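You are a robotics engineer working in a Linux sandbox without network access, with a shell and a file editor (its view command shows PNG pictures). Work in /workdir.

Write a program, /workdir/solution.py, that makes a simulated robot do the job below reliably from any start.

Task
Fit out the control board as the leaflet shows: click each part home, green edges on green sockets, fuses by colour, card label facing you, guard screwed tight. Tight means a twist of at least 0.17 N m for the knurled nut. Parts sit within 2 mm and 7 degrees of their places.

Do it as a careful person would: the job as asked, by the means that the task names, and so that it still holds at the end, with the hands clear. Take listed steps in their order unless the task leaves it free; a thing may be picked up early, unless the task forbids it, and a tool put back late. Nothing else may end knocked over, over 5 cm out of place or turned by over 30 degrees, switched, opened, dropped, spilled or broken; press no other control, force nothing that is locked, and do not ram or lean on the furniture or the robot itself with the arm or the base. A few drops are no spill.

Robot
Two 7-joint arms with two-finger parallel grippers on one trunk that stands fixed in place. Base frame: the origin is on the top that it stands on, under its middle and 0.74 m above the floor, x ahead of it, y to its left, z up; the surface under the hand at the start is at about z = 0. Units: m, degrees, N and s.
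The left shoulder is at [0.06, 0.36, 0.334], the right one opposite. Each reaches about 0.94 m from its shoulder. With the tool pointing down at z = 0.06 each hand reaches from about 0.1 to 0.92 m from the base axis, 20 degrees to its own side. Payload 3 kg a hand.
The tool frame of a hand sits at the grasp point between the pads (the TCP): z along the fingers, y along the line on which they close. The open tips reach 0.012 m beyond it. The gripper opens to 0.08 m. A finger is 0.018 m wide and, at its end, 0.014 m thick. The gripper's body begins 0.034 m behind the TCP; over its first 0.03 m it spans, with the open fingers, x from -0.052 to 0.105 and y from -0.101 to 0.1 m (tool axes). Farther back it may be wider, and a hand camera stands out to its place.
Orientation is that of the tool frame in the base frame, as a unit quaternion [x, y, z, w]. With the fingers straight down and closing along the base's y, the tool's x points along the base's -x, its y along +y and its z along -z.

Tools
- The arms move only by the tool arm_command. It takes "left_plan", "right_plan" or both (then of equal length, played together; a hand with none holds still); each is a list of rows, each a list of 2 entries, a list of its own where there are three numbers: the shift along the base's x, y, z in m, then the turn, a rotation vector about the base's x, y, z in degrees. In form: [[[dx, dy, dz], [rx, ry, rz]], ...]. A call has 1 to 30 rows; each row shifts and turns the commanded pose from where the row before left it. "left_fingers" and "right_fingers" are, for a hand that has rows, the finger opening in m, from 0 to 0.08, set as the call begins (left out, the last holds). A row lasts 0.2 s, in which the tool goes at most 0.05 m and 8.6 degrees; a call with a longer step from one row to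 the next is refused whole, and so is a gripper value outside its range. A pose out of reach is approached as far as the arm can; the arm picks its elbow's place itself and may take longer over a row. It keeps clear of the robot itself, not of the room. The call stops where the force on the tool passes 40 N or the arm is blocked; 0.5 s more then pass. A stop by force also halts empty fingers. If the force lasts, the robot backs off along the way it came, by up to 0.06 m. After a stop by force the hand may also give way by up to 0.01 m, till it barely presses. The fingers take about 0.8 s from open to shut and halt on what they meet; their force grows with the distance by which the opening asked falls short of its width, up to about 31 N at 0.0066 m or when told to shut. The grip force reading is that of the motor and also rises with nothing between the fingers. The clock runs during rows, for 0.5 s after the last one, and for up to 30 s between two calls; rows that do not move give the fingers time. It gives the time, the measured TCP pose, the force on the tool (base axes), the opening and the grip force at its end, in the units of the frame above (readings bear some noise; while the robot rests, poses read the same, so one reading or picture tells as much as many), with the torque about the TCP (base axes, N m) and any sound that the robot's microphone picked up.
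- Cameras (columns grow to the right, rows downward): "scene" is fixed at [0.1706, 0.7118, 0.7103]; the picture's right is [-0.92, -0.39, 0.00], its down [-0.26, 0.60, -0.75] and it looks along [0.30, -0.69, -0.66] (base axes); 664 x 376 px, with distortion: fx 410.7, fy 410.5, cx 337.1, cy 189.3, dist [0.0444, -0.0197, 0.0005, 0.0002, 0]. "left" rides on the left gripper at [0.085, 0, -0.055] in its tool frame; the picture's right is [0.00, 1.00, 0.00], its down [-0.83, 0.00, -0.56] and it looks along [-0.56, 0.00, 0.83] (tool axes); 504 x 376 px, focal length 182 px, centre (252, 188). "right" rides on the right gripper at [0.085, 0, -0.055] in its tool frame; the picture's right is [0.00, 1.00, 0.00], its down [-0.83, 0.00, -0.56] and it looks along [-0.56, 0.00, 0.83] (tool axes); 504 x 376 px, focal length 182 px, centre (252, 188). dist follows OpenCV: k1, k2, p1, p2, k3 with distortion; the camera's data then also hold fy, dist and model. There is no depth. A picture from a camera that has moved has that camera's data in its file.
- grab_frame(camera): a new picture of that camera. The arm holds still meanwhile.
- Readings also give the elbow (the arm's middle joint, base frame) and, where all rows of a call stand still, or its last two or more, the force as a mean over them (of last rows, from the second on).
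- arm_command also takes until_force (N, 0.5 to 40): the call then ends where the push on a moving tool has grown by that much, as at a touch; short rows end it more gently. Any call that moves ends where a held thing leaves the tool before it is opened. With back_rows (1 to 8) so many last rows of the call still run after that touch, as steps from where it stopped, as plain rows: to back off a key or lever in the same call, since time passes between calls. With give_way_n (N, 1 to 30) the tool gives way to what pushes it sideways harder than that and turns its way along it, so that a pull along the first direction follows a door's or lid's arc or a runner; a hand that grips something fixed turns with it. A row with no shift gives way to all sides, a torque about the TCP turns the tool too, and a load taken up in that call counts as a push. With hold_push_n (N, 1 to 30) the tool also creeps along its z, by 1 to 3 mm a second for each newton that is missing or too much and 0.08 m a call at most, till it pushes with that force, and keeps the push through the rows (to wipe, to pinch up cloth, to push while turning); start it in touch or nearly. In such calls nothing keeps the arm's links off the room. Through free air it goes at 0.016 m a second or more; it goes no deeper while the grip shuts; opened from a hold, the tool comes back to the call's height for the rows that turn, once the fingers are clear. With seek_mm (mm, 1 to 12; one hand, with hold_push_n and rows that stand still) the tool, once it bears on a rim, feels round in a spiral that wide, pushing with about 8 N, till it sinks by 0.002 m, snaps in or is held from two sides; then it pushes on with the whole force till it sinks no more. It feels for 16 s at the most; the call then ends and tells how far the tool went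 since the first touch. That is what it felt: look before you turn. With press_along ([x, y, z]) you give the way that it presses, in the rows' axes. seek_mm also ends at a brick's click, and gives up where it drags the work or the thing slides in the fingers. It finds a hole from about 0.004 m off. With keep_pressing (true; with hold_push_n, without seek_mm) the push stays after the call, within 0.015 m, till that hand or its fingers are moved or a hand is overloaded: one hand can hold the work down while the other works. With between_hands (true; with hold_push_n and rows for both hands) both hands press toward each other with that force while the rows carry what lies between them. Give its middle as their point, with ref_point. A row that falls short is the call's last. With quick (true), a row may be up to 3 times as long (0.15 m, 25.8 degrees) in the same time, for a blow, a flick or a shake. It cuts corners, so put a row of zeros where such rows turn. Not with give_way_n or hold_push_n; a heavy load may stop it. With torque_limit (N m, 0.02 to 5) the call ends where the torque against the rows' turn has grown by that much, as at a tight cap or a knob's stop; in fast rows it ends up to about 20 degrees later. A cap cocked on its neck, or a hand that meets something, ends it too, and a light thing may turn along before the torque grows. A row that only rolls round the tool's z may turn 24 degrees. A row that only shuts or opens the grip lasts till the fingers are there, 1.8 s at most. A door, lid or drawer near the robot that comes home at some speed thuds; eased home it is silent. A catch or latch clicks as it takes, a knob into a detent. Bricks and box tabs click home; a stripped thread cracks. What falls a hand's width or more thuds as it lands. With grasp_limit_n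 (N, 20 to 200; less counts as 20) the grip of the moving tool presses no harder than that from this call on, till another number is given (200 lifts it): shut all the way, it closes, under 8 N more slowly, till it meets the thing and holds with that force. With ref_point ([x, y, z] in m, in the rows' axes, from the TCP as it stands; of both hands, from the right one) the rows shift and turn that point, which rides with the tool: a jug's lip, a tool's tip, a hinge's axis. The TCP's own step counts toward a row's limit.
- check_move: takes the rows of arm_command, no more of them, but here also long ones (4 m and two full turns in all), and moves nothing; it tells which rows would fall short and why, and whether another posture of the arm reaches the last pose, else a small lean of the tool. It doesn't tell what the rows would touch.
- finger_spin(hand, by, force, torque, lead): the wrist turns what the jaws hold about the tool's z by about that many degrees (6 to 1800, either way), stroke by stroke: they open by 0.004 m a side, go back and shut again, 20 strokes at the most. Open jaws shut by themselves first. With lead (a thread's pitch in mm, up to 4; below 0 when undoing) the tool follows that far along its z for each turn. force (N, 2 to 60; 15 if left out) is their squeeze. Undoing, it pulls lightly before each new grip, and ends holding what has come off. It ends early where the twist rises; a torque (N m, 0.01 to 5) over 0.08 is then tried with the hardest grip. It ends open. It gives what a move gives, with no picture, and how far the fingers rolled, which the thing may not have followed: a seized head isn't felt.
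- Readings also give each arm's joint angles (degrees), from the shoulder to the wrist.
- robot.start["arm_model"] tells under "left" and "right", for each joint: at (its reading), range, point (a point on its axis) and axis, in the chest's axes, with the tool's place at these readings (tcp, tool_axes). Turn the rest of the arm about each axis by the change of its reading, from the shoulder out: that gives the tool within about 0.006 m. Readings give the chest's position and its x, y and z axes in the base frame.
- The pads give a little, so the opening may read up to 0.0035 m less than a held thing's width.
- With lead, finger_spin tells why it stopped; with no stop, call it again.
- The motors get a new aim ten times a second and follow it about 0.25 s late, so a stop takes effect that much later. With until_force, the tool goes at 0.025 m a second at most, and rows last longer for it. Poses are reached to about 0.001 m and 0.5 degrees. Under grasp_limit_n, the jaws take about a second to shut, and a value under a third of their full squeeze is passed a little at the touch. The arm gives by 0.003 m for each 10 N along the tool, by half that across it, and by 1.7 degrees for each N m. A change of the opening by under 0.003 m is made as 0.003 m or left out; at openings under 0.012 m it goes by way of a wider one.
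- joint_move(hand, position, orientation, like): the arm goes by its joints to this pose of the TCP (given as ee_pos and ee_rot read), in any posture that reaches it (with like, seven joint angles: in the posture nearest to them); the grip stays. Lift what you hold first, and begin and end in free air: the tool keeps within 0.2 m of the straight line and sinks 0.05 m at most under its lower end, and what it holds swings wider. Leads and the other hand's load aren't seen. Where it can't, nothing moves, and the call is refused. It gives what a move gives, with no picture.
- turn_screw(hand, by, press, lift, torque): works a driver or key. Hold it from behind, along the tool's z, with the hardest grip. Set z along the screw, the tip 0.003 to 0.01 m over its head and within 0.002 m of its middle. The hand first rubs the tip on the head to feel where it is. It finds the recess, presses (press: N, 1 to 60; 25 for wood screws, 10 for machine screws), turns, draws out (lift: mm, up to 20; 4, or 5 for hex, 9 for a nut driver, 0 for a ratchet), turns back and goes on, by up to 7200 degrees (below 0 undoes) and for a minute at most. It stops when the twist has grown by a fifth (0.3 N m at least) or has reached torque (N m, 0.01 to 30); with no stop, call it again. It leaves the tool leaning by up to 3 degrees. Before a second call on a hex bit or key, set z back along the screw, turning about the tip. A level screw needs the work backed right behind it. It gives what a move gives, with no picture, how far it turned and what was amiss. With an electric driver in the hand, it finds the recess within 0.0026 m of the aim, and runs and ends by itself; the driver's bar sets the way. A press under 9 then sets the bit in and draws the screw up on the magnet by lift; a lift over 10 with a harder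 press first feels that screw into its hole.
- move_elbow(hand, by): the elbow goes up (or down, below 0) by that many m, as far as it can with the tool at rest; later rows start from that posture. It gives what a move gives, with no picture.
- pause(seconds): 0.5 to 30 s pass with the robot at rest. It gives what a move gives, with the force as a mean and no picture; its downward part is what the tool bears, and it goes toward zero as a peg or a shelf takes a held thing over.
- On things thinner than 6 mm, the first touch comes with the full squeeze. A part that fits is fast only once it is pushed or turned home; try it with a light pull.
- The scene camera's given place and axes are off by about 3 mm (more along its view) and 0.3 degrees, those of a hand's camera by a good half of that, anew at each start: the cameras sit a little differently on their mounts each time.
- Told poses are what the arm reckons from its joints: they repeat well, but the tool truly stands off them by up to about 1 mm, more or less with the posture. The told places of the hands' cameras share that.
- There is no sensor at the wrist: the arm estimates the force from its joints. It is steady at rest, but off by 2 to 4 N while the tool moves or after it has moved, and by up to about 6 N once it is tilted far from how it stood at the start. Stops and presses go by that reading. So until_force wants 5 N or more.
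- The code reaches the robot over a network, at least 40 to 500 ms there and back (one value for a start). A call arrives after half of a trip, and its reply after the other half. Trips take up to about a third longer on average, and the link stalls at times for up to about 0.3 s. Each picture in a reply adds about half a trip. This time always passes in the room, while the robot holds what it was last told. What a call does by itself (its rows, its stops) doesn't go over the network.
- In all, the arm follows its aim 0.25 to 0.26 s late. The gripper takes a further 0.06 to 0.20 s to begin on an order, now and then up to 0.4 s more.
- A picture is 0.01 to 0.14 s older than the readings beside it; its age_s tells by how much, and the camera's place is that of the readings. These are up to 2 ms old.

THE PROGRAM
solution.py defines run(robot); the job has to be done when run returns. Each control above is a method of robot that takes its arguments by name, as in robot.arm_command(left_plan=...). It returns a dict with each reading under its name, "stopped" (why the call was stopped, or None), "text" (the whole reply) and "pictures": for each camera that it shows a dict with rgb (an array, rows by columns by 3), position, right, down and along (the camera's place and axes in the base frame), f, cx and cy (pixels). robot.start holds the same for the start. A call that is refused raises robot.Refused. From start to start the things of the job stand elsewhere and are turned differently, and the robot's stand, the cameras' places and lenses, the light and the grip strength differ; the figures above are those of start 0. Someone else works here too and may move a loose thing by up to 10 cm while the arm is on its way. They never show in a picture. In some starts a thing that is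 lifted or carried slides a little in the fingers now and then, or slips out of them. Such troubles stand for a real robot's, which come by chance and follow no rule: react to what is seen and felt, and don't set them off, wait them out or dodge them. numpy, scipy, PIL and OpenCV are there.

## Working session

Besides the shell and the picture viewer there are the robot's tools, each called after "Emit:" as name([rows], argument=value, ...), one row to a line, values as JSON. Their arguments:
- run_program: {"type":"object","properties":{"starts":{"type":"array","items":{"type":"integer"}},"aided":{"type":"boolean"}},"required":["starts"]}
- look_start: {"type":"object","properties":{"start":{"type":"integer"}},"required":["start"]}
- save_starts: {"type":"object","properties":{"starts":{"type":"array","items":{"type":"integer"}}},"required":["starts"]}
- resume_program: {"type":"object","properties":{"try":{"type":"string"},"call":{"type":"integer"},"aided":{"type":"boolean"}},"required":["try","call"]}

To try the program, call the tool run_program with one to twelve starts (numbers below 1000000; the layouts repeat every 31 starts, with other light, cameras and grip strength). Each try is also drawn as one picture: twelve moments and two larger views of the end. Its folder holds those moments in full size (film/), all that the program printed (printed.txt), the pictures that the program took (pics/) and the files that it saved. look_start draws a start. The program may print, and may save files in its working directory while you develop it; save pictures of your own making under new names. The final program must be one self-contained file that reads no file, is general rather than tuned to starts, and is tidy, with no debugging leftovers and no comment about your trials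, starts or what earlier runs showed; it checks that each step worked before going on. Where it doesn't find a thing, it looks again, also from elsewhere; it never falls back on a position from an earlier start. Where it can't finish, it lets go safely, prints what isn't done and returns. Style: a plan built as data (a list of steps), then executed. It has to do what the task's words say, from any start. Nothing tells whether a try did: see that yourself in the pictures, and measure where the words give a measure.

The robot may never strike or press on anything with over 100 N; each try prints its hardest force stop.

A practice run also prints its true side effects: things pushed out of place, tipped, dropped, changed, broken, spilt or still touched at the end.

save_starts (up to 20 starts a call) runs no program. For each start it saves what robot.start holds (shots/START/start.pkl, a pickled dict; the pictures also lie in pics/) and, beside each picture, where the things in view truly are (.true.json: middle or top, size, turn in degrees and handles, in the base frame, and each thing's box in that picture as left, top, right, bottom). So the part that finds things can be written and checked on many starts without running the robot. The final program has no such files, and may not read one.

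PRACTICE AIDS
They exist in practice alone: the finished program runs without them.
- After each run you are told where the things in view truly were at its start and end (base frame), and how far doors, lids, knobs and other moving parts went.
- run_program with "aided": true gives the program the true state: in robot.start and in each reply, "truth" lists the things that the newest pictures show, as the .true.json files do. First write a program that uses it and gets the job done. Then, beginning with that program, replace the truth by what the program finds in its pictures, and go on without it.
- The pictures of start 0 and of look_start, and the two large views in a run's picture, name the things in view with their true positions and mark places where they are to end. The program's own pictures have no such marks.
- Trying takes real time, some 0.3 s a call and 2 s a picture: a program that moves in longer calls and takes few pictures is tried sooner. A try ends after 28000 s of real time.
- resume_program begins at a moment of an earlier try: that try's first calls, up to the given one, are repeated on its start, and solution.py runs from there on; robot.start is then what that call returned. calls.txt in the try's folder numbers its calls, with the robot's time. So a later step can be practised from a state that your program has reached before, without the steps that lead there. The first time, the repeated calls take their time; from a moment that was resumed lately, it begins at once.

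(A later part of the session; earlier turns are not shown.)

```bash
cd /workdir && cat src/a_math.py src/b_render.py src/c_space.py
```

```text
"""Fits out the control board: drivers, fuses, wireless module, memory card, guard and nuts."""
import contextlib
import functools
import heapq
import itertools
import re
from dataclasses import dataclass, field, replace

import cv2
import numpy as np
from scipy.spatial.transform import Rotation

MM = 0.001


# ---------------------------------------------------------------- frames

def _rotation(i, j, degrees):
    a = np.radians(np.asarray(degrees, float))
    R = np.zeros(a.shape + (3, 3))
    R[..., 3 - i - j, 3 - i - j] = 1
    R[..., i, i] = R[..., j, j] = np.cos(a)
    R[..., j, i] = np.sin(a)
    R[..., i, j] = -np.sin(a)
    return R


def Rx(degrees):
    return _rotation(1, 2, degrees)


def Ry(degrees):
    return _rotation(2, 0, degrees)


def Rz(degrees):
    return _rotation(0, 1, degrees)


def turn_between(R0, R1):
    """The rotation vector, in degrees and base axes, that takes R0 to R1."""
    return Rotation.from_matrix(R1 @ R0.T).as_rotvec(degrees=True)


def turn_by(vector):
    return Rotation.from_rotvec(vector, degrees=True).as_matrix()


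def heading(R):
    """The direction of the first axis, seen from above."""
    return np.degrees(np.arctan2(R[1, 0], R[0, 0]))


def norm(vector):
    return float(np.linalg.norm(vector))


def unit(vector):
    return vector / (norm(vector) + 1e-12)


class Pose:
    """A rigid frame: position p in metres and axes R."""

    def __init__(self, p=(0, 0, 0), R=np.eye(3)):
        self.p = np.array(p, float)
        self.R = np.array(R, float)

    def __matmul__(self, other):
        if isinstance(other, Pose):
            return Pose(self.p + self.R @ other.p, self.R @ other.R)
        return np.asarray(other) @ self.R.T + self.p

    def inverse(self):
        return Pose(-self.R.T @ self.p, self.R.T)

    def shifted(self, shift):
        return Pose(self.p + shift, self.R)

    def raised(self, by):
        return self.shifted((0, 0, by))

    def backed(self, by):
        return self.shifted(-by * self.R[:, 2])

    def turned(self, R):
        return Pose(self.p, R @ self.R)


def at(x, y, z, R=np.eye(3)):
    """A pose whose position is given in millimetres."""
    return Pose(np.array([x, y, z]) * MM, R)


X, Y, Z = UPRIGHT = np.eye(3)
DOWN = np.diag([-1.0, 1.0, -1.0])       # the tool pointing down, its camera toward the robot


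# ---------------------------------------------------------------- meshes and model fitting

COLOURS = {                                   # as seen on a top face, over the table's own colour
    'table': (1.0, 1.0, 1.0), 'red': (1.05, 0.25, 0.27), 'black': (0.25, 0.23, 0.22), 'green': (0.40, 0.98, 0.42),
    'blue': (0.42, 0.60, 1.28), 'yellow': (1.55, 1.45, 0.48), 'brass': (1.18, 0.95, 0.40), 'white': (1.5, 1.5, 1.5),
    'steel': (1.3, 1.33, 1.4), 'teal': (0.15, 0.80, 0.75), 'navy': (0.62, 0.64, 0.95), 'slot': (0.3, 0.25, 0.2),
    'pad': (0.4, 0.4, 0.4), 'label': (1.6, 1.6, 1.6), 'pin': (1.45, 1.30, 0.75), 'mirror': (0.9, 0.3, 0.18),
    'mint': (0.75, 1.25, 0.75)}
MATERIALS = list(COLOURS)
FACINGS = np.vstack([np.eye(3), -np.eye(3)])


class Mesh:
    """Convex quads, each with a label for its material and for the way it faces."""

    def __init__(self, quads, labels):
        self.quads, self.labels = quads, labels

    def __add__(self, other):
        return Mesh(np.vstack([self.quads, other.quads]), np.r_[self.labels, other.labels])

    def placed(self, pose):
        return Mesh(pose @ self.quads, self.labels)

    @property
    def normals(self):
        q = self.quads
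        n = np.cross(q[:, 2] - q[:, 0], q[:, 3] - q[:, 1])
        return n / np.linalg.norm(n, axis=1, keepdims=True)


NOTHING = Mesh(np.zeros((0, 4, 3)), np.zeros(0, int))


def joined(*meshes):
    return sum(meshes, NOTHING)


def faces(material, quads):
    mesh = Mesh(np.array(quads, float) * MM, None)
    mesh.labels = 6 * MATERIALS.index(material) + np.argmax(mesh.normals @ FACINGS.T + 1e-6 * np.arange(6), axis=1)
    return mesh


def walls(outline, z0, z1):
    return [[(*a, z0), (*b, z0), (*b, z1), (*a, z1)] for a, b in zip(outline, np.roll(outline, -1, 0))]


def rectangle(x, y, long_x, long_y):
    return np.array([[-1, -1], [1, -1], [1, 1], [-1, 1]]) * [long_x / 2, long_y / 2] + [x, y]


def circle(x, y, diameter, sides=12):
    a = np.arange(sides) * 2 * np.pi / sides
    return np.stack([np.cos(a), np.sin(a)], 1) * diameter / 2 + [x, y]


def box(material, x, y, long_x, long_y, z0, z1):
    outline = rectangle(x, y, long_x, long_y)
    lids = [[(*c, z1) for c in outline], [(*c, z0) for c in outline[::-1]]]
    return faces(material, walls(outline, z0, z1) + lids)


def tube(material, outer, inner, z0, z1, lining=None):
    """A prism with a hole through it."""
    rings = list(zip(outer, np.roll(outer, -1, 0), np.roll(inner, -1, 0), inner))
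    lids = [[(*c, z1) for c in ring] for ring in rings] + [[(*c, z0) for c in ring[::-1]] for ring in rings]
    return faces(material, walls(outer, z0, z1) + lids) + faces(lining or material, walls(inner[::-1], z0, z1))


def rod(material, x, y, diameter, z0, z1, sides=8):
    outline = circle(x, y, diameter, sides)
    top = [[(*c, z1) for c in outline[[0, i, i + 1, i + 2]]] for i in range(1, sides - 2, 2)]
    return faces(material, walls(outline, z0, z1) + top)


class View:
    """A picture, over the table's own colour, with its camera and whatever stands in its way."""

    def __init__(self, image, p, R, f, centre, blocker=NOTHING):
        self.image, self.p, self.R, self.f, self.centre = image, p, R, f, np.asarray(centre, float)
        self.size = np.array(image.shape[1::-1])
        self.whole = np.zeros(2, int), self.size
        self.blocker = blocker

    def project(self, points):
        c = (points - self.p) @ self.R.T
        return self.centre + self.f * c[..., :2] / np.maximum(c[..., 2:], 1e-3)

    def point_at(self, pixels, z):
        """Where the rays through these pixels meet the level z."""
        xy = (np.asarray(pixels) - self.centre) / self.f
        rays = np.concatenate([xy, np.ones_like(xy[..., :1])], -1) @ self.R
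        return self.p + rays * (z - self.p[2]) / np.minimum(rays[..., 2:], -1e-3)

    def window(self, mesh, margin):
        pixels = self.project(mesh.quads.reshape(-1, 3))
        low = np.clip(np.floor(pixels.min(0)) - margin, 0, self.size).astype(int)
        high = np.clip(np.ceil(pixels.max(0)) + margin, 0, self.size).astype(int)
        return low, high

    def crop(self, window):
        (u0, v0), (u1, v1) = window
        return self.image[v0:v1, u0:u1]

    def render(self, mesh, window, fine=1):
        """The label of the nearest face at each sample of the window; 0 where there is none."""
        low, high = window
        size = (high - low) * fine
        xs, ys = [((low[i] + (np.arange(size[i]) + 0.5) / fine - self.centre[i]) / self.f).astype(np.float32)
                  for i in (0, 1)]
        V = (mesh.quads - self.p) @ self.R.T
        normals = np.cross(V[:, 2] - V[:, 0], V[:, 3] - V[:, 1])
        offsets = (normals * V[:, 0]).sum(1) - 1e-18
        planes = np.concatenate([np.cross(np.roll(V, -1, 1), V), (normals / offsets[:, None])[:, None]], 1)
        planes = planes.astype(np.float32)
        pixels = (self.project(mesh.quads) - low) * fine
        first = np.clip(pixels.min(1), 0, size).astype(int)
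        last = np.clip(pixels.max(1) + 1, 0, size).astype(int)
        labels = np.zeros(size[::-1], np.int32)
        nearness = np.zeros(size[::-1], np.float32)
        for i in np.flatnonzero((offsets < 0) & (last > first).all(1)):
            rows, columns = slice(first[i, 1], last[i, 1]), slice(first[i, 0], last[i, 0])
            a = planes[i, :, :, None]
            t = (a[:, 0] * xs[columns])[:, None] + (a[:, 1] * ys[rows] + a[:, 2])[:, :, None]
            hit = (t[:4].min(0) >= 0) & (t[4] > nearness[rows, columns])
            np.copyto(nearness[rows, columns], t[4], where=hit)
            np.copyto(labels[rows, columns], mesh.labels[i], where=hit)
        return labels


def expected_colours(mesh):
    """The colour that each label should show, darker the less its faces look upward."""
    colours = np.repeat(np.array(list(COLOURS.values()), np.float32), 6, axis=0)
    shade = np.ones(len(colours), np.float32)
    shade[mesh.labels] = 0.55 + 0.45 * mesh.normals[:, 2].clip(-0.3)
    return colours * shade[:, None]


def blurred(image, sigma):
    return cv2.GaussianBlur(np.asarray(image, np.float32), (0, 0), sigma) if sigma else image


def shrunk(image, fine):
    return cv2.resize(image, (image.shape[1] // fine, image.shape[0] // fine), interpolation=cv2.INTER_AREA)


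def grown(mask, pixels):
    kernel = cv2.getStructuringElement(cv2.MORPH_ELLIPSE, (2 * pixels + 1,) * 2)
    return cv2.dilate(mask.astype(np.uint8), kernel) > 0


OPPONENT = np.array([[0.35, 0.35, 0.35], [0.7, -0.7, 0], [0.4, 0.4, -0.8]], np.float32)
LENS_BLUR = 0.55


class Comparison:
    """One picture against a model and its surroundings, edge by edge, with the model's colours fitted to it."""

    def __init__(self, view, mesh, context, scale, fine):
        self.view, self.context, self.scale, self.fine = view, context, scale, fine
        self.window = view.window(mesh, int(4 + 3 * scale))
        self.usable = (self.window[1] - self.window[0]).min() > 4
        if self.usable:
            self.mask = grown(view.render(mesh, self.window) > 0, int(2 + 1.5 * scale))
            hidden = view.render(mesh + Mesh(view.blocker.quads, 0 * view.blocker.labels - 1), self.window) < 0
            self.mask &= ~grown(hidden, int(1 + scale))
            self.usable = self.mask.sum() > 30
        if self.usable:
            self.seen = self.edges(view.crop(self.window) @ OPPONENT.T, 0)
            self.misfit = self.fit_colours(mesh + context)

    def edges(self, image, lens=LENS_BLUR):
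        image = blurred(image, np.hypot(self.scale, lens))
        return (image - blurred(image, 2.0 + 1.5 * self.scale))[self.mask]

    def fit_colours(self, mesh):
        """Fits each label's colour, within reason, and returns what is left unexplained."""
        labels = self.view.render(mesh, self.window, self.fine)
        self.colours = expected_colours(mesh) @ OPPONENT.T
        behind = self.mask & (labels[::self.fine, ::self.fine] == 0)
        if behind.any():
            self.colours[0] = OPPONENT @ np.median(self.view.crop(self.window)[behind], 0)
        shown = np.flatnonzero(np.bincount(labels.ravel()))
        basis = np.stack([self.edges(shrunk((labels == k).astype(np.float32), self.fine)) for k in shown], 1)
        guess = basis @ self.colours[shown]
        prior = self.colours[shown] * np.clip((guess * self.seen).sum() / ((guess * guess).sum() + 1e-9), 0.5, 1.5)
        energy = (basis * basis).sum(0)
        stiffness = 0.15 * energy + 0.01 * energy.mean() + 1e-4
        self.weights = np.ones(len(basis), np.float32)
        for _ in range(2):
            weighted = basis.T * self.weights
            change = np.linalg.solve(weighted @ basis + np.diag(stiffness), weighted @ (self.seen - basis @ prior))
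            self.residual = self.seen - basis @ (prior + change)
            errors = (self.residual ** 2).sum(1)
            self.noise = errors.mean() + 1e-9
            self.weights = 1 / (1 + errors / (3 * self.noise))
        self.colours[shown] = prior + change
        return errors.sum() + stiffness @ (change ** 2).sum(1)

    def predicted(self, mesh):
        image = np.take(self.colours, self.view.render(mesh + self.context, self.window, self.fine), axis=0)
        return self.edges(shrunk(image, self.fine))


def fit_model(views, build, spread, steps, scales, fine=3, context=NOTHING):
    """Finds the offsets x at which the mesh build(x) lies on the pictures.

    spread tells how far each offset is expected to go, and steps moves it by about half a pixel.
    Returns x, and the share and the amount of the edges there that only the mesh explains."""
    x = np.zeros(len(spread))
    for scale in scales:
        compared = [Comparison(view, build(x), context, scale, min(fine, 2) if scale > 1 else fine) for view in views]
        compared = [c for c in compared if c.usable]
        if not compared:
            return x, 0.0, 0.0
        H = np.diag(1 / np.square(spread))
        g = -H @ x
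        nudged = [(build(x + step), build(x - step), 2 * step.sum()) for step in np.diag(steps)]
        for c in compared:
            J = np.stack([(c.predicted(ahead) - c.predicted(behind)).ravel() / span for ahead, behind, span in nudged])
            weighted = J * np.repeat(c.weights, 3) / (c.noise * 6 * (1 + scale ** 2))
            H, g = H + weighted @ J.T, g + weighted @ c.residual.ravel()
        change = np.linalg.solve(H, g)
        x = x + 1.2 * change / max(1, np.abs(change / steps).max() / (3 + 3 * scale))
    without = sum(c.fit_colours(context) for c in compared)
    amount = without - sum(c.misfit for c in compared)
    return x, amount / without, amount


def mount_shift(pictures):
    """How far a hand's camera sits off its told place, in its own axes, from where it sees the open pads."""
    grey = np.max([picture['rgb'].mean(2) for picture in pictures], 0).astype(np.float32)
    kernel = np.ones((21, 21), np.uint8)
    middles = []
    for left in (125, 299):
        patch = cv2.resize(grey[222:302, left:left + 80], None, fx=4, fy=4)
        dark = (patch < np.percentile(patch, [15, 50]).mean()).astype(np.uint8)
        _, blobs, stats, _ = cv2.connectedComponentsWithStats(cv2.morphologyEx(dark, cv2.MORPH_OPEN, kernel))
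        dark = (blobs == 1 + np.argmax(stats[1:, 4])).astype(np.uint8)
        rim = (2 * patch < cv2.erode(patch, kernel) + cv2.dilate(patch, kernel)) & (cv2.dilate(dark, kernel) > 0)
        rows, columns = np.nonzero(rim | (cv2.erode(dark, kernel[:13, :13]) > 0))
        middles.append([left + (columns.mean() + 0.5) / 4, 222 + (rows.mean() + 0.5) / 4])
    first = pictures[0]
    rays = (np.array(middles) - [first['cx'], first['cy']]) / first['f']
    seen = np.r_[rays.mean(0), 1] * PAD_SPAN / (rays[1, 0] - rays[0, 0])
    return np.clip(PAD_MIDDLE - seen, -6 * MM, 6 * MM)


PAD_SPAN = 90 * MM                                      # between the open pads' middles
PAD_MIDDLE = np.array([0.0, 38.1, 94.5]) * MM           # their mean place in the camera's axes


# ---------------------------------------------------------------- clearances

@dataclass
class Block:
    """A box, swollen round its z by radius: one without length and breadth is a cylinder."""
    pose: Pose
    half: np.ndarray
    radius: float = 0.0


def block(x, y, long_x, long_y, z0, z1, radius=0):
    return Block(at(x, y, (z0 + z1) / 2), np.array([long_x, long_y, z1 - z0]) * MM / 2, radius * MM)


def placed(blocks, pose):
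    return [Block(pose @ b.pose, b.half, b.radius) for b in blocks]


def balls_in(blocks):
    """Balls (x, y, z, radius) that fill the blocks."""
    balls = []
    for b in blocks:
        radius = np.clip(b.half.min() / 2, min(b.half.min(), 2.5 * MM), 16 * MM)
        lines = [np.linspace(-h, h, 1 + int(np.ceil(2 * h / max(1.5 * radius, 5 * MM)))) for h in b.half - radius]
        balls += [[*(b.pose @ np.array(point)), radius] for point in itertools.product(*lines)]
    return np.array(balls)


def carried(balls, poses):
    """The balls as they stand at each of the poses."""
    return np.array([np.c_[pose @ balls[:, :3], balls[:, 3]] for pose in poses])


def clearances(sets, blocks, far=0.03):
    """For each set of balls, its least distance from the blocks, up to far."""
    gaps = np.full(len(sets), far)
    low, high = (sets[..., :3] - sets[..., 3:]).min(1) - far, (sets[..., :3] + sets[..., 3:]).max(1) + far
    for b in blocks:
        reach = abs(b.pose.R) @ b.half + b.radius
        near = ((b.pose.p + reach > low) & (b.pose.p - reach < high)).all(1)
        if near.any():
            beyond = np.maximum(abs((sets[near, :, :3] - b.pose.p) @ b.pose.R) - b.half, 0)
            aside = np.maximum(np.hypot(beyond[..., 0], beyond[..., 1]) - b.radius, 0)
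            gaps[near] = np.minimum(gaps[near], (np.hypot(aside, beyond[..., 2]) - sets[near, :, 3]).min(1))
    return gaps


def gaps_to(points, blocks, far=0.03):
    return clearances(np.c_[points, np.zeros(len(points))][:, None], blocks, far)
```

```bash
cd /workdir && cat src/d_models.py
```

```text
# ---------------------------------------------------------------- the things (millimetres, z up from the table)

PCB_TOP, SOCKET_TOP, CARD_SLOT_TOP, POST_TOP, STUD_TOP = 14.6, 23.1, 28.6, 46, 62


def socket(material, x, y, outer, inner, top=SOCKET_TOP, sides=None):
    inside, outside = rectangle(x, y, *inner), rectangle(x, y, *outer)
    body = tube(sides or material, outside, inside, PCB_TOP, top - 0.2) + box('slot', x, y, *inner, PCB_TOP, PCB_TOP + 1)
    return body + tube(material, outside, inside, top - 0.2, top)


def socket_pair(x, y, apart):
    return joined(*[socket(colour, x, y + side * apart / 2, (23.1, 5.2), (20.7, 2.4))
                    for colour, side in (('green', 1), ('black', -1))])


DRIVER_YS = [-56, -28, 0, 28, 56]
FRONT_X, MODULE_Y, BLUE_Y, YELLOW_Y, CARD_Y, POST_Y = -58, -8, 72, 38, -62, 85
BOARD_MESH = joined(
    box('white', -28, 0, 135.2, 209.6, 0, 3.2), box('red', -28, 0, 120, 196, 13, PCB_TOP),
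    box('black', -29, -29, 13.8, 13.8, PCB_TOP, 16), box('white', -30, -47, 4, 10, PCB_TOP, 17.3),
    *[socket_pair(0, y, 12.7) + rod('steel', 24, y, 7, PCB_TOP, 20.7) for y in DRIVER_YS],
    socket_pair(FRONT_X, MODULE_Y, 22.9),
    socket('blue', FRONT_X, BLUE_Y, (10, 24.4), (3.2, 16.7)), socket('yellow', FRONT_X, YELLOW_Y, (10, 24.4), (3.2, 16.7)),
    socket('white', FRONT_X, CARD_Y, (8, 30.2), (4.3, 26.2), CARD_SLOT_TOP, 'mirror'),
    *[rod('mirror', 0, y, 10.2, PCB_TOP, POST_TOP - 0.2, 6) + rod('brass', 0, y, 10.2, POST_TOP - 0.2, POST_TOP, 6)
      + rod('steel', 0, y, 6, POST_TOP, STUD_TOP) + box('white', -28, np.sign(y) * 116, 23.2, 21.6, 0, 3.2)
      for y in (-POST_Y, POST_Y)])
BOARD_BLOCKS = [
    block(-28, 0, 120, 196, 0, PCB_TOP), block(-28, 0, 138, 212, 0, 3), block(-28, 0, 26, 256, 0, 3), block(-29, -37, 14, 30, 0, 17),
    block(0, 0, 24, 130, 0, SOCKET_TOP), block(24, 0, 8, 120, 0, 20.7), block(FRONT_X, MODULE_Y, 24, 29, 0, SOCKET_TOP),
    block(FRONT_X, 55, 10, 59, 0, SOCKET_TOP), block(FRONT_X, CARD_Y, 8, 30.2, 0, CARD_SLOT_TOP),
    *[block(0, y, 0, 0, 0, STUD_TOP, 5) for y in (-POST_Y, POST_Y)]]

RACK_FLOOR = 4.8
RACK_SLOTS = [(-50, 17, 12.5), (0, 17, 12.5), (50, 26, 18)]          # x, length, top
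RACK_MESH = joined(box('white', 0, 0, 150, 32, 0, RACK_FLOOR), *[
    tube('white', rectangle(x, 0, long + 6, 10), rectangle(x, 0, long, 3), RACK_FLOOR, top, 'slot')
    for x, long, top in RACK_SLOTS])
CARD_IN_RACK = at(50, 0, RACK_FLOOR)
RACK_BLOCKS = [block(0, 0, 150, 32, 0, RACK_FLOOR)] + [block(x, 0, long + 6, 10, 0, top) for x, long, top in RACK_SLOTS]

LEAFLET_FACE = at(-96.5, 0, 0, Ry(30))          # its z runs up the sheet, which leans away
LEAFLET_HEM = box('white', 1, 0, 2, 420, 0, 60).placed(LEAFLET_FACE)
LEAFLET_BODY = box('white', 1, 0, 2, 420, 60, 306).placed(LEAFLET_FACE) + box('white', 76, 0, 41, 420, 0, 265)
LEAFLET_BLOCKS = [*placed([block(2, 0, 4, 420, 0, 30), block(2, 0, 16, 430, 30, 312)], LEAFLET_FACE), block(76, 0, 60, 440, 0, 270)]
LEAFLET_PICTURES = [(136, 224, 100, 55), (0, 220, 82, 42), (-155, 217, 88, 45), (139, 130, 110, 55), (19, 130, 95, 52),
                    (-135, 125, 66, 32), (136, 34, 66, 32), (0, 48, 98, 50), (-135, 43, 98, 55)]

STAND_MESH = joined(
    rod('black', 0, 0, 98, 0, 70, 12), box('black', -28, 0, 186, 48, 70, 104), rod('black', 0, 0, 50, 104, 500),
    *[rod('white', 50, y, 170, 0, 420, 12) + box('white', -20, y, 150, 190, 0, 20) for y in (-360, 360)])
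MAST_BLOCKS = [block(0, 0, 0, 0, 0, 84, 50), block(-28, 0, 186, 48, 84, 104), block(0, 0, 0, 0, 0, 1000, 27)]
BASE_BLOCKS = [b for y in (-360, 360) for b in (block(20, y, 80, 0, 0, 140, 72), block(-20, y, 150, 190, 0, 20),
                                                block(60, y, 0, 0, 140, 400, 70))]


def pin_rows(apart):
    """The green and the black pin row of a plug-in part."""
    return joined(*[
        joined(box(colour, x, 0, 2.6, 20.4, 6, 8.2), box(colour, x, 0, 2.5, 20.4, 10.2, 12.1),
               *[box('pin', x, (i - 3.5) * 2.54, 0.9, 0.9, 0, 6) for i in range(8)])
        for colour, x in (('green', -apart / 2), ('black', apart / 2))])


def fuse_mesh(colour):
    return joined(box(colour, 0, 0, 18, 4, 6.4, 17), box(colour, 0, 0, 19, 5.2, 17, 19.4),
                  *[box('steel', x, 0, 5.3, 0.8, 0, 6.4) for x in (-4.7, 4.7)])


DRIVER_MESH = joined(
    pin_rows(12.7), box('white', 0, 0, 15.2, 20.6, 8.2, 10.2), box('mint', -7.65, 0, 0.1, 20.4, 8.2, 10.2),
    box('blue', 0, 0, 9, 13.2, 10.2, 13.8), *[box('blue', 0, i * 3, 9, 1.2, 13.8, 23.9) for i in range(-2, 3)])
MODULE_MESH = joined(pin_rows(22.9), box('navy', 0, 0, 25.4, 32, 8.2, 10.2), box('steel', 0, -3, 17, 16.2, 10.2, 12.7))
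CARD_MESH = box('black', 0, 0, 24, 2.1, 0, 32) + box('label', 0, -1.1, 21, 0.1, 8.5, 30.5)
NUT_MESH = joined(*[tube('brass', circle(0, 0, wide, 16), circle(0, 0, 6.1, 16), z0, z1, 'slot')
                    for wide, z0, z1 in ((12, 0, 4.5), (23.8, 4.5, 14.3))])
GUARD_MESH = joined(
    *[box('teal', 0, y, 155, 4.5, 0, 10) for y in (-16.75, 16.75)],
    *[box('teal', x, 0, 3.7, 29, 0, 10) for x in (-75.65, -42.5, -14.2, 14.2, 42.5, 75.65)],
    *[tube('teal', circle(x, 0, 22.6), circle(x, 0, 7.5), 0, 10) for x in (-POST_Y, POST_Y)])


CAMERA = at(85, 0, -55, np.array([[0, 1, 0], [-0.827, 0, -0.5622], [-0.5622, 0, 0.827]]).T)     # in the tool frame


def pads_mesh(opening):
    return joined(*[box('pad', 0, side * (opening / 2 / MM + 7), 18, 14, -7, 11) for side in (-1, 1)])


def knuckles_mesh(opening):
    """The rest of what a hand's camera sees of that hand, in the tool frame."""
    return joined(box('white', 0, 0, 42, 200, -90, -34),
                  *[box('white', 0, side * (opening / 2 / MM + 16), 20, 21, -36, -7) for side in (-1, 1)])


def hand_blocks(opening):
    """The fingers, body, camera, camera mount and flange, in the tool frame."""
    gap = opening / 2 / MM
    fingers = [block(0, side * (gap + out), 18, thick, z0, z1) for side in (-1, 1)
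               for out, thick, z0, z1 in ((7, 14, -7, 12), (12, 16, -20, -7), (17, 20, -36, -20))]
    body = [block(0, 0, 48, 204, -66, -33), block(0, 0, 62, 204, -106, -62), block(0, 0, 96, 96, -160, -104)]
    return fingers + body + placed([block(0, 0, 48, 48, -28, 2)], CAMERA) + [block(55, 0, 70, 46, -95, -58), block(-37, 0, 30, 44, -90, -41)]


SPARE = 0.012           # how much wider than a part the jaws open, where there is room


@dataclass(eq=False)
class Grasp:
    """The tool's pose in a part's frame, and the part's width between the jaws."""
    pose: Pose
    width: float
    cost: float = 0.0
    slack: float = 0.0          # how much narrower it may get as it turns square to the pads
    leeway: float = 3 * MM      # how much higher it may be taken
    spare: float = SPARE

    @property
    def opening(self):
        return self.width + self.spare


def grasp(tcp, along, camera, width, cost=0.0):
    """A grasp with the fingers pointing along one axis and the camera standing out toward another."""
    return Grasp(at(*tcp, np.array([camera, np.cross(along, camera), along]).T), width * MM, cost)


def grasps_from_above(z, width, yaws=(0, 180), tilt=0):
    """Grasps with the TCP at the height z, closing along the part's y, leaning about a point near the pads' middle."""
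    return [Grasp(at(0, 0, z - 4, Rz(yaw) @ Ry(tilt) @ DOWN).backed(4 * MM), width * MM, 1.5 * abs(tilt)) for yaw in yaws]


def grasps_from_beside(axis, reach, z, width, lean=0):
    """Grasps of a part's lower end from either side, which leave its top to the other hand."""
    c, s = np.cos(np.radians(lean)), np.sin(np.radians(lean))
    return [grasp(out * reach + z * Z, s * Z - c * out, -c * Z - s * out, width) for out in (axis, -axis)]


def grasps_from_below(axis, z, width):
    return [grasp(z * Z, Z, side * np.cross(axis, Z), width, 20) for side in (1, -1)]


@dataclass(eq=False)
class Kind:
    """A kind of thing. A part's frame has z up from its lower end as it sits on the board."""
    name: str
    mesh: Mesh
    rests: list                                     # (way it can lie, degrees after which it looks the same again)
    fitting: list = field(default_factory=list)     # grasps in which it can be put in its place
    passing: list = field(default_factory=list)     # grasps from which the other hand can take it in one of those
    yaws: tuple = (0,)                              # the turns with which it fits its place
    blocks: list = None

    def __post_init__(self):
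        self.corners = np.unique(self.mesh.quads.reshape(-1, 3), axis=0)
        self.middle = (self.corners.min(0) + self.corners.max(0)) / 2
        size, quads = np.ptp(self.corners, axis=0), self.mesh.quads
        self.edges = np.unique(np.linspace(quads, np.roll(quads, 1, axis=1), 9).reshape(-1, 3).round(4), axis=0)
        self.core = self.middle + size * list(itertools.product(np.linspace(-0.25, 0.25, 5), repeat=3))
        self.blocks = self.blocks or [Block(Pose(self.middle), size / 2)]

    def settled(self, pose):
        """The pose in which it comes to rest when it is let go on the table."""
        R = pose.R
        up = max((Rz(yaw) @ rest[2] for rest, _ in self.rests for yaw in self.yaws), key=lambda up: up @ R[2])
        tipping = turn_by(np.degrees(np.arccos(min(up @ R[2], 1))) * unit(np.cross(up, R[2])))
        return self.lying(R @ tipping if up @ R[2] > 0.5 else R, pose @ self.middle)

    def lying(self, R, spot, level=0.0):
        """Its pose when it rests at that level, turned by R, with its middle over the spot."""
        x, y = np.asarray(spot[:2]) - (R @ self.middle)[:2]
        return Pose((x, y, level - (self.corners @ R[2]).min()), R)


ROUND = tuple(range(0, 360, 15))

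DRIVER = Kind(
    'stepper driver', DRIVER_MESH,
    [(R, 360) for R in (Ry(105) @ Rz(180), Ry(105), UPRIGHT, Rx(180), Rx(105), Rx(-105))],
    grasps_from_above(26.5, 12.5),
    grasps_from_beside(X, 7.2, 3.4, 20.4) + grasps_from_beside(Y, 6, 1.8, 15.2, 5) + grasps_from_below(Y, 0.4, 20.4))
BLUE_FUSE, YELLOW_FUSE = (Kind(
    colour + ' fuse', fuse_mesh(colour), [(Rx(87), 360), (UPRIGHT, 180), (Rx(180), 180), (Ry(88), 360)],
    grasps_from_above(26.2, 4.6),
    grasps_from_beside(Y, 10, 2.6, 17.5, 2) + grasps_from_beside(X, 7, 2, 4.6) + grasps_from_below(X, -0.5, 17.5), (0, 180))
    for colour in ('blue', 'yellow'))
MODULE = Kind(
    'wireless module', MODULE_MESH, [(R, 360) for R in (UPRIGHT, Rx(180), Ry(88), Ry(-88))],
    grasps_from_above(17.7, 31.6), grasps_from_below(X, 0, 25.6))
CARD = Kind(
    'memory card', CARD_MESH, [(Rx(90), 180)] + [(R, 360) for R in (Rx(-90), UPRIGHT, Rx(180), Ry(90), Ry(-90))],
    [grasp for tilt in (0, 15, -15, 30, -30, 45) for grasp in grasps_from_above(31.2 + abs(tilt) / 15, 2.1, tilt=tilt)],
    grasps_from_beside(Y, 12, 7, 24, 2) + grasps_from_beside(X, 9, 4, 2.1) + grasps_from_below(Y, 0, 2.1))
CARD_TURNS = [Pose(), Pose(R=Rz(180)), at(0, 0, 32, Ry(180)), at(0, 0, 32, Rx(180))]       # only its label tells these apart
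CARD_VIEWS = [Grasp(turn @ at(0, 0, 16, Rx(15) @ Rz(90) @ DOWN).backed(0.06), 0.05) for turn in CARD_TURNS]
GUARD = Kind('guard', GUARD_MESH, [(UPRIGHT, 180)], grasps_from_above(14.5, 37.6), yaws=(0, 180))
NUT = Kind(
    'knurled nut', NUT_MESH, [(UPRIGHT, 1), (Rx(180), 1), (Ry(90), 360)], grasps_from_above(14.5, 24.6, ROUND),
    grasps_from_beside(X, 8, 5, 24.6, 30) + grasps_from_below(X, 0, 24.6) + grasps_from_below(Y, 0, 24.6),
    blocks=[block(0, 0, 0, 0, 0, 14, 12.4)])
SMALL_KINDS = [DRIVER, BLUE_FUSE, YELLOW_FUSE, MODULE, NUT]
BOARD = Kind('board', BOARD_MESH, [(UPRIGHT, 360)], blocks=BOARD_BLOCKS)
RACK = Kind('rack', RACK_MESH, [(UPRIGHT, 180)], blocks=RACK_BLOCKS)
LEAFLET = Kind('leaflet', LEAFLET_HEM, [(UPRIGHT, 360)], blocks=LEAFLET_BLOCKS)


@dataclass(eq=False)
class Thing:
    kind: Kind
    pose: Pose
    share: float = 1.0          # of the edges round it that its model explains
    amount: float = 0.0

    @property
    def mesh(self):
        return self.kind.mesh.placed(self.pose)

    @property
    def blocks(self):
        return placed(self.kind.blocks, self.pose)

    @property
    def middle(self):
        return self.pose @ self.kind.middle

    @property
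    def level(self):
        """How high above the table it rests."""
        lowest = (self.pose @ self.kind.corners)[:, 2].min()
        return lowest if lowest > 2 * MM else 0.0

    @property
    def merit(self):
        """The evidence for it, marked down unless it lies in its usual way."""
        return self.amount * (1.0 if self.pose.R[2] @ self.kind.rests[0][0][2] > 0.9 else 0.85)
```

```bash
cd /workdir && cat src/e_seeing.py
```

```text
# ---------------------------------------------------------------- finding things

TABLE_LOW, TABLE_HIGH = np.array([0.0, -0.60]), np.array([0.72, 0.68])                         # the part that is searched


def table_colour(pictures):
    return np.median(np.vstack([picture['rgb'][:240:4, ::4].reshape(-1, 3) for picture in pictures]), 0)


def hand_view(picture, opening, mount, white):
    """A hand camera's picture as a View. It also bears the tool's pose and the jaws' opening."""
    u, _, vt = np.linalg.svd([picture['right'], picture['down'], picture['along']])
    R = u @ vt
    tool = Pose(picture['position'], R.T) @ CAMERA.inverse()
    view = View((picture['rgb'] / white).astype(np.float32), picture['position'] + R.T @ mount, R, picture['f'],
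                (picture['cx'], picture['cy']), (pads_mesh(opening) + knuckles_mesh(opening)).placed(tool))
    view.tool, view.opening = tool, opening
    return view


def contrast(view, others):
    """How each pixel differs from the bare table round it, in opponent colours, and where nothing is in the way."""
    clear = ~covered(view, view.blocker + others, 4)
    table = np.ones_like(view.image)
    for tint, low, high, sigma in ((0.16, 0.5, 1.5, 40), (0.10, 0.72, 1.13, 14)):
        ratio = view.image / table
        plain = np.ptp(ratio, axis=2) / ratio.mean(2).clip(0.05) < tint
        weight = (clear & plain & (ratio.mean(2) > low) & (ratio.mean(2) < high)).astype(np.float32)[..., None]
        sums = cv2.resize(blurred(shrunk(np.dstack([view.image * weight, weight]), 4), sigma / 4), tuple(view.size))
        table = (sums[..., :3] + 0.02 * table) / (sums[..., 3:] + 0.02)
    return np.float16((view.image / table - 1) @ OPPONENT.T * clear[..., None]), clear


def discount(view, known):
    """Notes what lies behind any small part in the picture, and takes what that accounts for off its contrast."""
    labels, seen = view.render(known, view.whole), np.float32(view.seen)
    view.labels, view.colours = np.uint8(labels), np.zeros((labels.max() + 1, 3), np.float32)
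    for label in np.unique(labels[view.clear & (labels > 0)]):
        view.colours[label] = np.median(seen[view.clear & (labels == label)], 0)
    view.odd = np.float16(beyond(seen, view.colours[labels], 3))


def beyond(image, expected, slack):
    """By how much the image goes beyond the values that are expected within a square of so many pixels."""
    kernel = np.ones((slack, slack), np.uint8)
    return image - image.clip(cv2.erode(expected, kernel), cv2.dilate(expected, kernel))


def sampled(image, pixels):
    pixels = (pixels - 0.5).astype(np.float32)
    return cv2.remap(np.asarray(image, np.float32), pixels[..., 0], pixels[..., 1], cv2.INTER_LINEAR)


def best_first(things):
    return sorted(things, key=lambda thing: -thing.merit)


def at_rest(kind, spot, level=0.0, step=18):
    """The kind in each of its rests and turns, lying at that level over the spot."""
    return [Thing(kind, kind.lying(Rz(yaw) @ rest, spot, level)) for rest, period in kind.rests for yaw in range(0, period, step)]


def tumbled(kind, spot):
    """The kind in every attitude in which it may come to lie on other things, with its middle at the spot."""
    if kind is GUARD:
        turns = [Rz(yaw) @ Ry(pitch) for yaw in range(0, 180, 6) for pitch in range(-21, 22, 7)]
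    else:
        turns = [Rz(yaw) @ Ry(tilt) @ Rz(roll) for yaw in range(0, 360, 24) for tilt in range(0, 181, 30)
                 for roll in range(0, 360 if tilt % 180 and kind is not NUT else 1, 30 if 30 < tilt < 150 else 45)]
    return [Thing(kind, Pose(spot - R @ kind.middle, R)) for R in turns]


def matches(view, guesses, reach, fine=2):
    """Each of the guesses, which share a spot, at its best place within reach of that; the best first."""
    width, reach = np.array([0.007, reach]) * view.f / norm(view.p - guesses[0].middle)
    reach = int(reach) + 1
    odd, behind = (view.odd - blurred(view.odd, width)) * view.clear[..., None], view.colours[view.labels]
    odd = cv2.copyMakeBorder(odd, reach, reach, reach, reach, cv2.BORDER_CONSTANT)
    found = []
    for thing in guesses:
        mesh, middle = thing.mesh, thing.middle
        low, high = window = view.window(mesh, int(1.5 * width))
        if (high - low).min() < 5:
            continue
        colours = (expected_colours(mesh) - 1) @ OPPONENT.T - behind[low[1]:high[1], low[0]:high[0]].mean((0, 1))
        colours[0] = 0
        template = shrunk(np.take(colours, view.render(mesh, window, fine), axis=0), fine)
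        template = blurred(template, LENS_BLUR) - blurred(template, width)
        around = odd[low[1]:high[1] + 2 * reach, low[0]:high[0] + 2 * reach]
        _, overlap, _, place = cv2.minMaxLoc(cv2.matchTemplate(around, template, cv2.TM_CCORR))
        energy = float((template ** 2).sum()) + 1e-6
        gain = np.clip(overlap / energy, 0.5, 1.2)
        moved = view.point_at(view.project(middle) + np.array(place) - reach, middle[2])
        found.append(Thing(thing.kind, thing.pose.shifted(moved - middle), amount=gain * (2 * overlap - gain * energy)))
    return best_first(found)


GREENS = [MATERIALS.index('green'), MATERIALS.index('mint')]
LYING = (8, 8, 0.5, 15)                 # how far a fit may go: mm along x, y, z, then degrees about z, x, y
LEANING = (8, 8, 4, 15, 12, 12)


def refined(views, thing, spread=LYING, scales=(1.6, 1.0, 0.6, 0.6), fine=3, context=NOTHING, sunk=lambda points: 0):
    """The thing fitted to the pictures. sunk tells by how much its corners would have to rise to lie on their support."""
    middle = thing.middle
    pixel = min(norm(view.p - middle) / view.f for view in views)
    turn = np.degrees(pixel / np.linalg.norm(thing.kind.corners - thing.kind.middle, axis=1).max())

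    def posed(x):
        R = turn_by(np.r_[x[4:], 0]) @ Rz(x[3]) if len(x) > 4 else Rz(x[3])
        pose = Pose(middle + x[:3] * MM, R) @ thing.pose.shifted(-middle)
        return pose.raised(sunk(pose @ thing.kind.corners))

    steps = np.array([pixel / MM] * 3 + [turn] * 3)[:len(spread)] * 0.6
    x, share, amount = fit_model(views, lambda x: thing.kind.mesh.placed(posed(x)), spread, steps, scales, fine, context)
    return Thing(thing.kind, posed(x), share, amount)


def refined_in_hand(view, load, context=NOTHING):
    """The load, which can only slide and swing between the pads, fitted to its own hand's picture."""
    bare = View(view.image, view.p, view.R, view.f, view.centre, knuckles_mesh(view.opening).placed(view.tool))
    context += pads_mesh(view.opening).placed(view.tool)
    swing = np.degrees(0.4 * MM / np.linalg.norm(load.pose @ load.kind.corners, axis=1).max())

    def fitted(guess, scales, fine):
        def posed(x):
            return Pose(x[:3] * MM, Ry(x[3])) @ guess

        x, share, amount = fit_model([bare], lambda x: load.kind.mesh.placed(view.tool @ posed(x)), (1, 0.3, 1.3, 1),
                                     np.array([0.4, 0.4, 0.4, swing]), scales, fine, context)
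        return Thing(load.kind, posed(x), share, amount)

    across = unit(np.cross(Y, load.middle - CAMERA.p))
    rough = [fitted(load.pose.shifted(across * slide * MM), (1.6, 1.0), 2) for slide in (0, -2, 2, -4, 4, -6.5, 6.5)]
    best = max(rough, key=lambda fit: fit.share - 10 * norm(fit.middle - load.middle))
    return fitted(best.pose, (1.0, 0.6, 0.6), 3)


def mark_fit(view, thing):
    """How well the picture bears out the thing's marks: a green and a black edge, or a light label."""
    mesh = thing.mesh
    window = view.window(mesh, 1)
    if (window[1] - window[0]).min() < 3:
        return 0.0
    materials = view.render(mesh + Mesh(view.blocker.quads, 0 * view.blocker.labels), window, 2) // 6
    red, green, blue = view.crop(window).transpose(2, 0, 1)
    if thing.kind is CARD:
        wanted, seen = np.float32(materials == MATERIALS.index('label')), green - 0.7
    else:
        wanted = np.isin(materials, GREENS) - np.float32(materials == MATERIALS.index('black'))
        seen = (green - np.maximum(red, blue)) / (green + 0.1) - 0.15
    return float((shrunk(wanted, 2) * seen.clip(-0.15, 0.15)).sum())


def turned_about(thing):
    return replace(thing, pose=thing.pose @ Pose(R=Rz(180)))


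def is_turned_about(views, thing, evidence):
    """Whether the pictures show the thing's marks on the other side than its pose has them."""
    keyed = thing.kind in (DRIVER, MODULE, CARD)
    return keyed and sum(mark_fit(view, turned_about(thing)) - mark_fit(view, thing) for view in views) > evidence


def right_way_round(views, thing, evidence=2):
    return turned_about(thing) if is_turned_about(views, thing, evidence) else thing


def colours_agree(views, thing):
    """Whether the pictures have the thing's own tints where it lies, rather than those of what is behind it."""
    tints = ((expected_colours(thing.mesh) - 1) @ OPPONENT.T)[:, 1:]
    with_it = without = 0
    for view in views:
        labels = view.render(thing.mesh, view.whole)
        seen = view.seen[labels > 0, 1:]
        with_it += norm(seen - tints[labels[labels > 0]])
        without += norm(seen - view.colours[view.labels[labels > 0], 1:])
    return with_it < 0.75 * without


def distinct(things, count):
    """The first few of the things that aren't near copies of one before them."""
    kept = []
    for thing in things:
        if not any(other.kind is thing.kind and norm(turn_between(other.pose.R, thing.pose.R)) < 25
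                   and norm(other.middle - thing.middle) < 0.012 for other in kept):
            kept.append(thing)
        if len(kept) == count:
            break
    return kept


def best_views(views, point, count):
    """The pictures that show the point largest, with nothing of the hand before it."""
    def shows(view):
        u, v = view.project(point).astype(int)
        return 8 < u < view.size[0] - 8 and 8 < v < view.size[1] - 8 and view.clear[v - 6:v + 7, u - 6:u + 7].all()

    return sorted(filter(shows, views), key=lambda view: norm(view.p - point))[:count]


def find_leaflet(views, others):
    """The leaflet's pose, from the red pictures printed on it; the other things' red doesn't count."""
    y, z = np.meshgrid(np.arange(-203, 210, 14), np.arange(7, 306, 14))
    red = np.any([(abs(y - py) < wide / 2) & (abs(z - pz) < high / 2) for py, pz, wide, high in LEAFLET_PICTURES], 0)
    points = LEAFLET_FACE @ (np.stack([0 * y, y, z], -1).reshape(-1, 3) * MM)
    weights = red.ravel() - red.mean()
    maps = []
    for view in views:
        redness = (view.image[..., 0] - view.image[..., 1:].max(2)) / (view.image[..., 0] + 0.2)
        maps.append(np.clip(redness * 6 - 0.5, 0, 1) * ~covered(view, view.blocker + others, 3))

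    def scores(tries, soft):
        world = points @ Rz(tries[:, 2]).transpose(0, 2, 1) + (tries * [1, 1, 0])[:, None]
        return sum(sampled(red_map, view.project(world)) @ weights for view, red_map in zip(views, soft))

    best = np.array([[0.60, 0.05, 0.0]])
    for spans, counts, sigma, keep in (((0.1, 0.45, 24), (11, 31, 9), 4, 25), ((0.012, 0.015, 3), (5, 3, 3), 2, 4),
                                       ((0.004, 0.008, 1.5), (5, 5, 5), 1.5, 1)):
        around = np.array(list(itertools.product(*[np.linspace(-s, s, n) for s, n in zip(spans, counts)])))
        tries, soft = (best[:, None] + around).reshape(-1, 3), [blurred(red_map, sigma) for red_map in maps]
        best = tries[np.argsort(-np.hstack([scores(some, soft) for some in np.array_split(tries, 16)]))[:keep]]
    return Pose(best[0] * [1, 1, 0], Rz(best[0, 2]))


def pixel_grid(view):
    return np.dstack(np.meshgrid(*map(np.arange, view.size))) + 0.5


def plan_view(views):
    """The pictures merged into one from straight above, two millimetres to the pixel."""
    size = np.round((TABLE_HIGH - TABLE_LOW)[::-1] / 0.002).astype(int)
    middle = (TABLE_HIGH + TABLE_LOW) / 2
    plan = View(np.zeros((size[1], size[0], 3), np.float32), np.r_[middle, 20.0], np.array([[0, 1.0, 0], [1, 0, 0], [0, 0, -1]]),
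                20 / 0.002, size / 2)
    points = plan.point_at(pixel_grid(plan), 0.007)
    sums = weights = 0
    for view in views:
        pixels = view.project(points)
        weight = np.float32((sampled(view.clear, pixels) > 0.99) / np.linalg.norm(points - view.p, axis=2) ** 6)
        sums, weights = sums + sampled(view.odd, pixels) * weight[..., None], weights + weight
    plan.seen, plan.clear = sums / (weights[..., None] + 1e-9), weights > 0
    discount(plan, NOTHING)
    return plan


def find_large(views, plan, kind, step):
    """The one board, rack or guard anywhere on the table."""
    guesses = matches(plan, at_rest(kind, plan.p, step=step), 0.64, fine=1)
    fits = [refined(near, guess, scales=(2.5, 1.5, 0.8, 0.6), fine=2) for guess in distinct(guesses, 4)
            if (near := best_views(views, guess.middle, 2))]
    return max(fits, key=lambda thing: thing.share, default=None)


def coloured(view):
    return np.hypot(view.seen[..., 1], view.seen[..., 2]) > 0.13


def covered(view, mesh, margin):
    return grown(view.render(mesh, view.whole) > 0, margin)


def small_spots(view, mask):
    """The middles of the mask's patches that have about the size of a part."""
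    merged = cv2.morphologyEx(mask.astype(np.uint8), cv2.MORPH_CLOSE, np.ones((3, 3), np.uint8))
    _, _, stats, middles = cv2.connectedComponentsWithStats(merged)
    spots = []
    for (_, _, wide, high, area), middle in zip(stats[1:], middles[1:]):
        spot = view.point_at(middle + 0.5, 0.007)
        pixel = norm(spot - view.p) / view.f / MM
        if area * pixel ** 2 > 35 and max(wide, high) * pixel < 62:
            spots.append(spot)
    return spots


def lying_or_leaning(views, thing, context):
    """The thing fitted to the pictures, with another tilt and height only if that explains them much better."""
    lying = refined(views, thing, LYING, (0.8, 0.6), context=context)
    leaning = refined(views, lying, LEANING, (1.2, 0.8, 0.8, 0.6), context=context)
    return leaning if leaning.amount > 1.1 * lying.amount else lying


def recognised(views, kinds, spot, level, context, reach=0.012):
    """What lies at the spot, and how: pairs of pictures suggest poses, until all of them bear one out."""
    fits = []
    for first in range(0, len(views), 2):
        pair, rough = views[first:first + 2], []
        for kind in kinds:
            found = [distinct(matches(view, at_rest(kind, spot, level), reach), 4) for view in pair]
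            rough += [refined(pair, guess, LEANING if level else LYING, (1.2, 0.8), 2, context)
                      for guess in distinct(itertools.chain(*zip(*found)), 3 if len(kinds) > 1 else 5)]
        fits += [refined(views, fit, LYING, (0.8, 0.6, 0.6), 3, context) for fit in distinct(best_first(rough), 3)]
        if any(fit.share > 0.6 for fit in fits):
            break
    return right_way_round(views, best_first(fits)[0]) if fits else None


def tinted(colours, kind):
    """Where the colours have one of the kind's own tints; for the card, where they are black."""
    strength = np.hypot(colours[..., 1], colours[..., 2])
    if kind is CARD:
        return (colours[..., 0] < -0.5) & (strength < 0.08)
    tints = [(OPPONENT @ COLOURS[MATERIALS[material]])[1:] for material in np.unique(kind.mesh.labels // 6)]
    return np.any([colours[..., 1:] @ unit(tint) > np.maximum(0.1, 0.87 * strength) for tint in tints if norm(tint) > 0.2], 0)


def changed(view, earlier):
    """Where the view differs from an earlier one from the same place, and from what is known to be there."""
    pixels = earlier.project(view.point_at(pixel_grid(view), 0.01))
    change = beyond(view.seen, sampled(earlier.seen, pixels + 0.5), 2)
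    return (np.linalg.norm([change, view.odd], axis=3).min(0) > 0.17) & (sampled(earlier.clear, pixels) > 0.99)


def stray_spots(pairs, kind, parts, count):
    """The points where most pairs of views show something new; in front of the known parts, only in the kind's tints."""
    points = np.float32(np.mgrid[0:0.72:0.005, -0.6:0.68:0.005, 0.004:0.08:0.004]).T
    votes, seeing = np.zeros((2, *points.shape[:3]), np.float32)
    size = np.ptp(kind.corners, axis=0).max()
    for view, earlier in pairs:
        own = tinted(view.seen, kind) & ~grown(tinted(view.colours, kind)[view.labels], 2)
        new = changed(view, earlier) & view.clear & (own | ~covered(view, parts, 3))
        new = blurred(new, 0.2 * size * view.f / view.p[2])
        for level, pixels in enumerate(map(view.project, points)):
            votes[level] += np.sqrt(sampled(new, pixels))
            seeing[level] += sampled(view.clear, pixels)
    votes, points, spots = (votes / (seeing + 1.5)).ravel(), points.reshape(-1, 3), []
    while len(spots) < count and votes.max() > 0.12:
        spots.append(points[votes.argmax()])
        votes[np.linalg.norm((points - spots[-1]) * [1, 1, 0.3], axis=1) < 0.8 * size] = 0
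    return spots


def drawn_out(thing, depth):
    """The thing drawn out of its support along each of its own axes that leads out of it."""
    axes = [axis for axis in thing.pose.R.T if abs(axis[2]) > 0.4] if depth > 2 * MM else [Z]
    return [replace(thing, pose=thing.pose.shifted(axis * depth / axis[2])) for axis in axes]


def found_tumbled(views, kind, spot, context, sunk):
    """The kind fitted to the pictures near the spot, however it lies there."""
    reach = np.ptp(kind.corners, axis=0).max() / 3
    found = [distinct(matches(view, tumbled(kind, spot), reach), 5) for view in views[:3]]
    rough = [refined(views[:3], guess, LEANING, (2.0, 1.4, 1.0, 0.8), 2, context)
             for guess in distinct(itertools.chain(*zip(*found)), 10)]
    fits = [refined(views, guess, LEANING, (1.2, 0.8, 0.6, 0.6), 3, context, sunk) for fit in distinct(best_first(rough), 3)
            for guess in drawn_out(fit, sunk(fit.pose @ kind.corners))]
    return right_way_round(views, best_first(fits)[0]) if fits else None


def card_in_rack(views, rack):
    """The rack, turned so that its long slot is where the pictures have it, and the card as it would stand in that."""
    near, found = best_views(views, rack.middle, 4), []
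    for holder in (rack, turned_about(rack)):
        card = Thing(CARD, holder.pose @ CARD_IN_RACK)
        card = turned_about(card) if card.pose.R[0, 1] < 0 else card
        fit = refined(near, card, scales=(0.8, 0.6), context=holder.mesh)
        card = turned_about(card) if is_turned_about(views, fit, 2) else card
        evidence = refined(near, holder, scales=(0.8, 0.6)).amount + 2 * max(fit.amount, 0)
        found.append((evidence, holder, replace(card, share=fit.share)))
    return max(found, key=lambda item: item[0])[1:]
```

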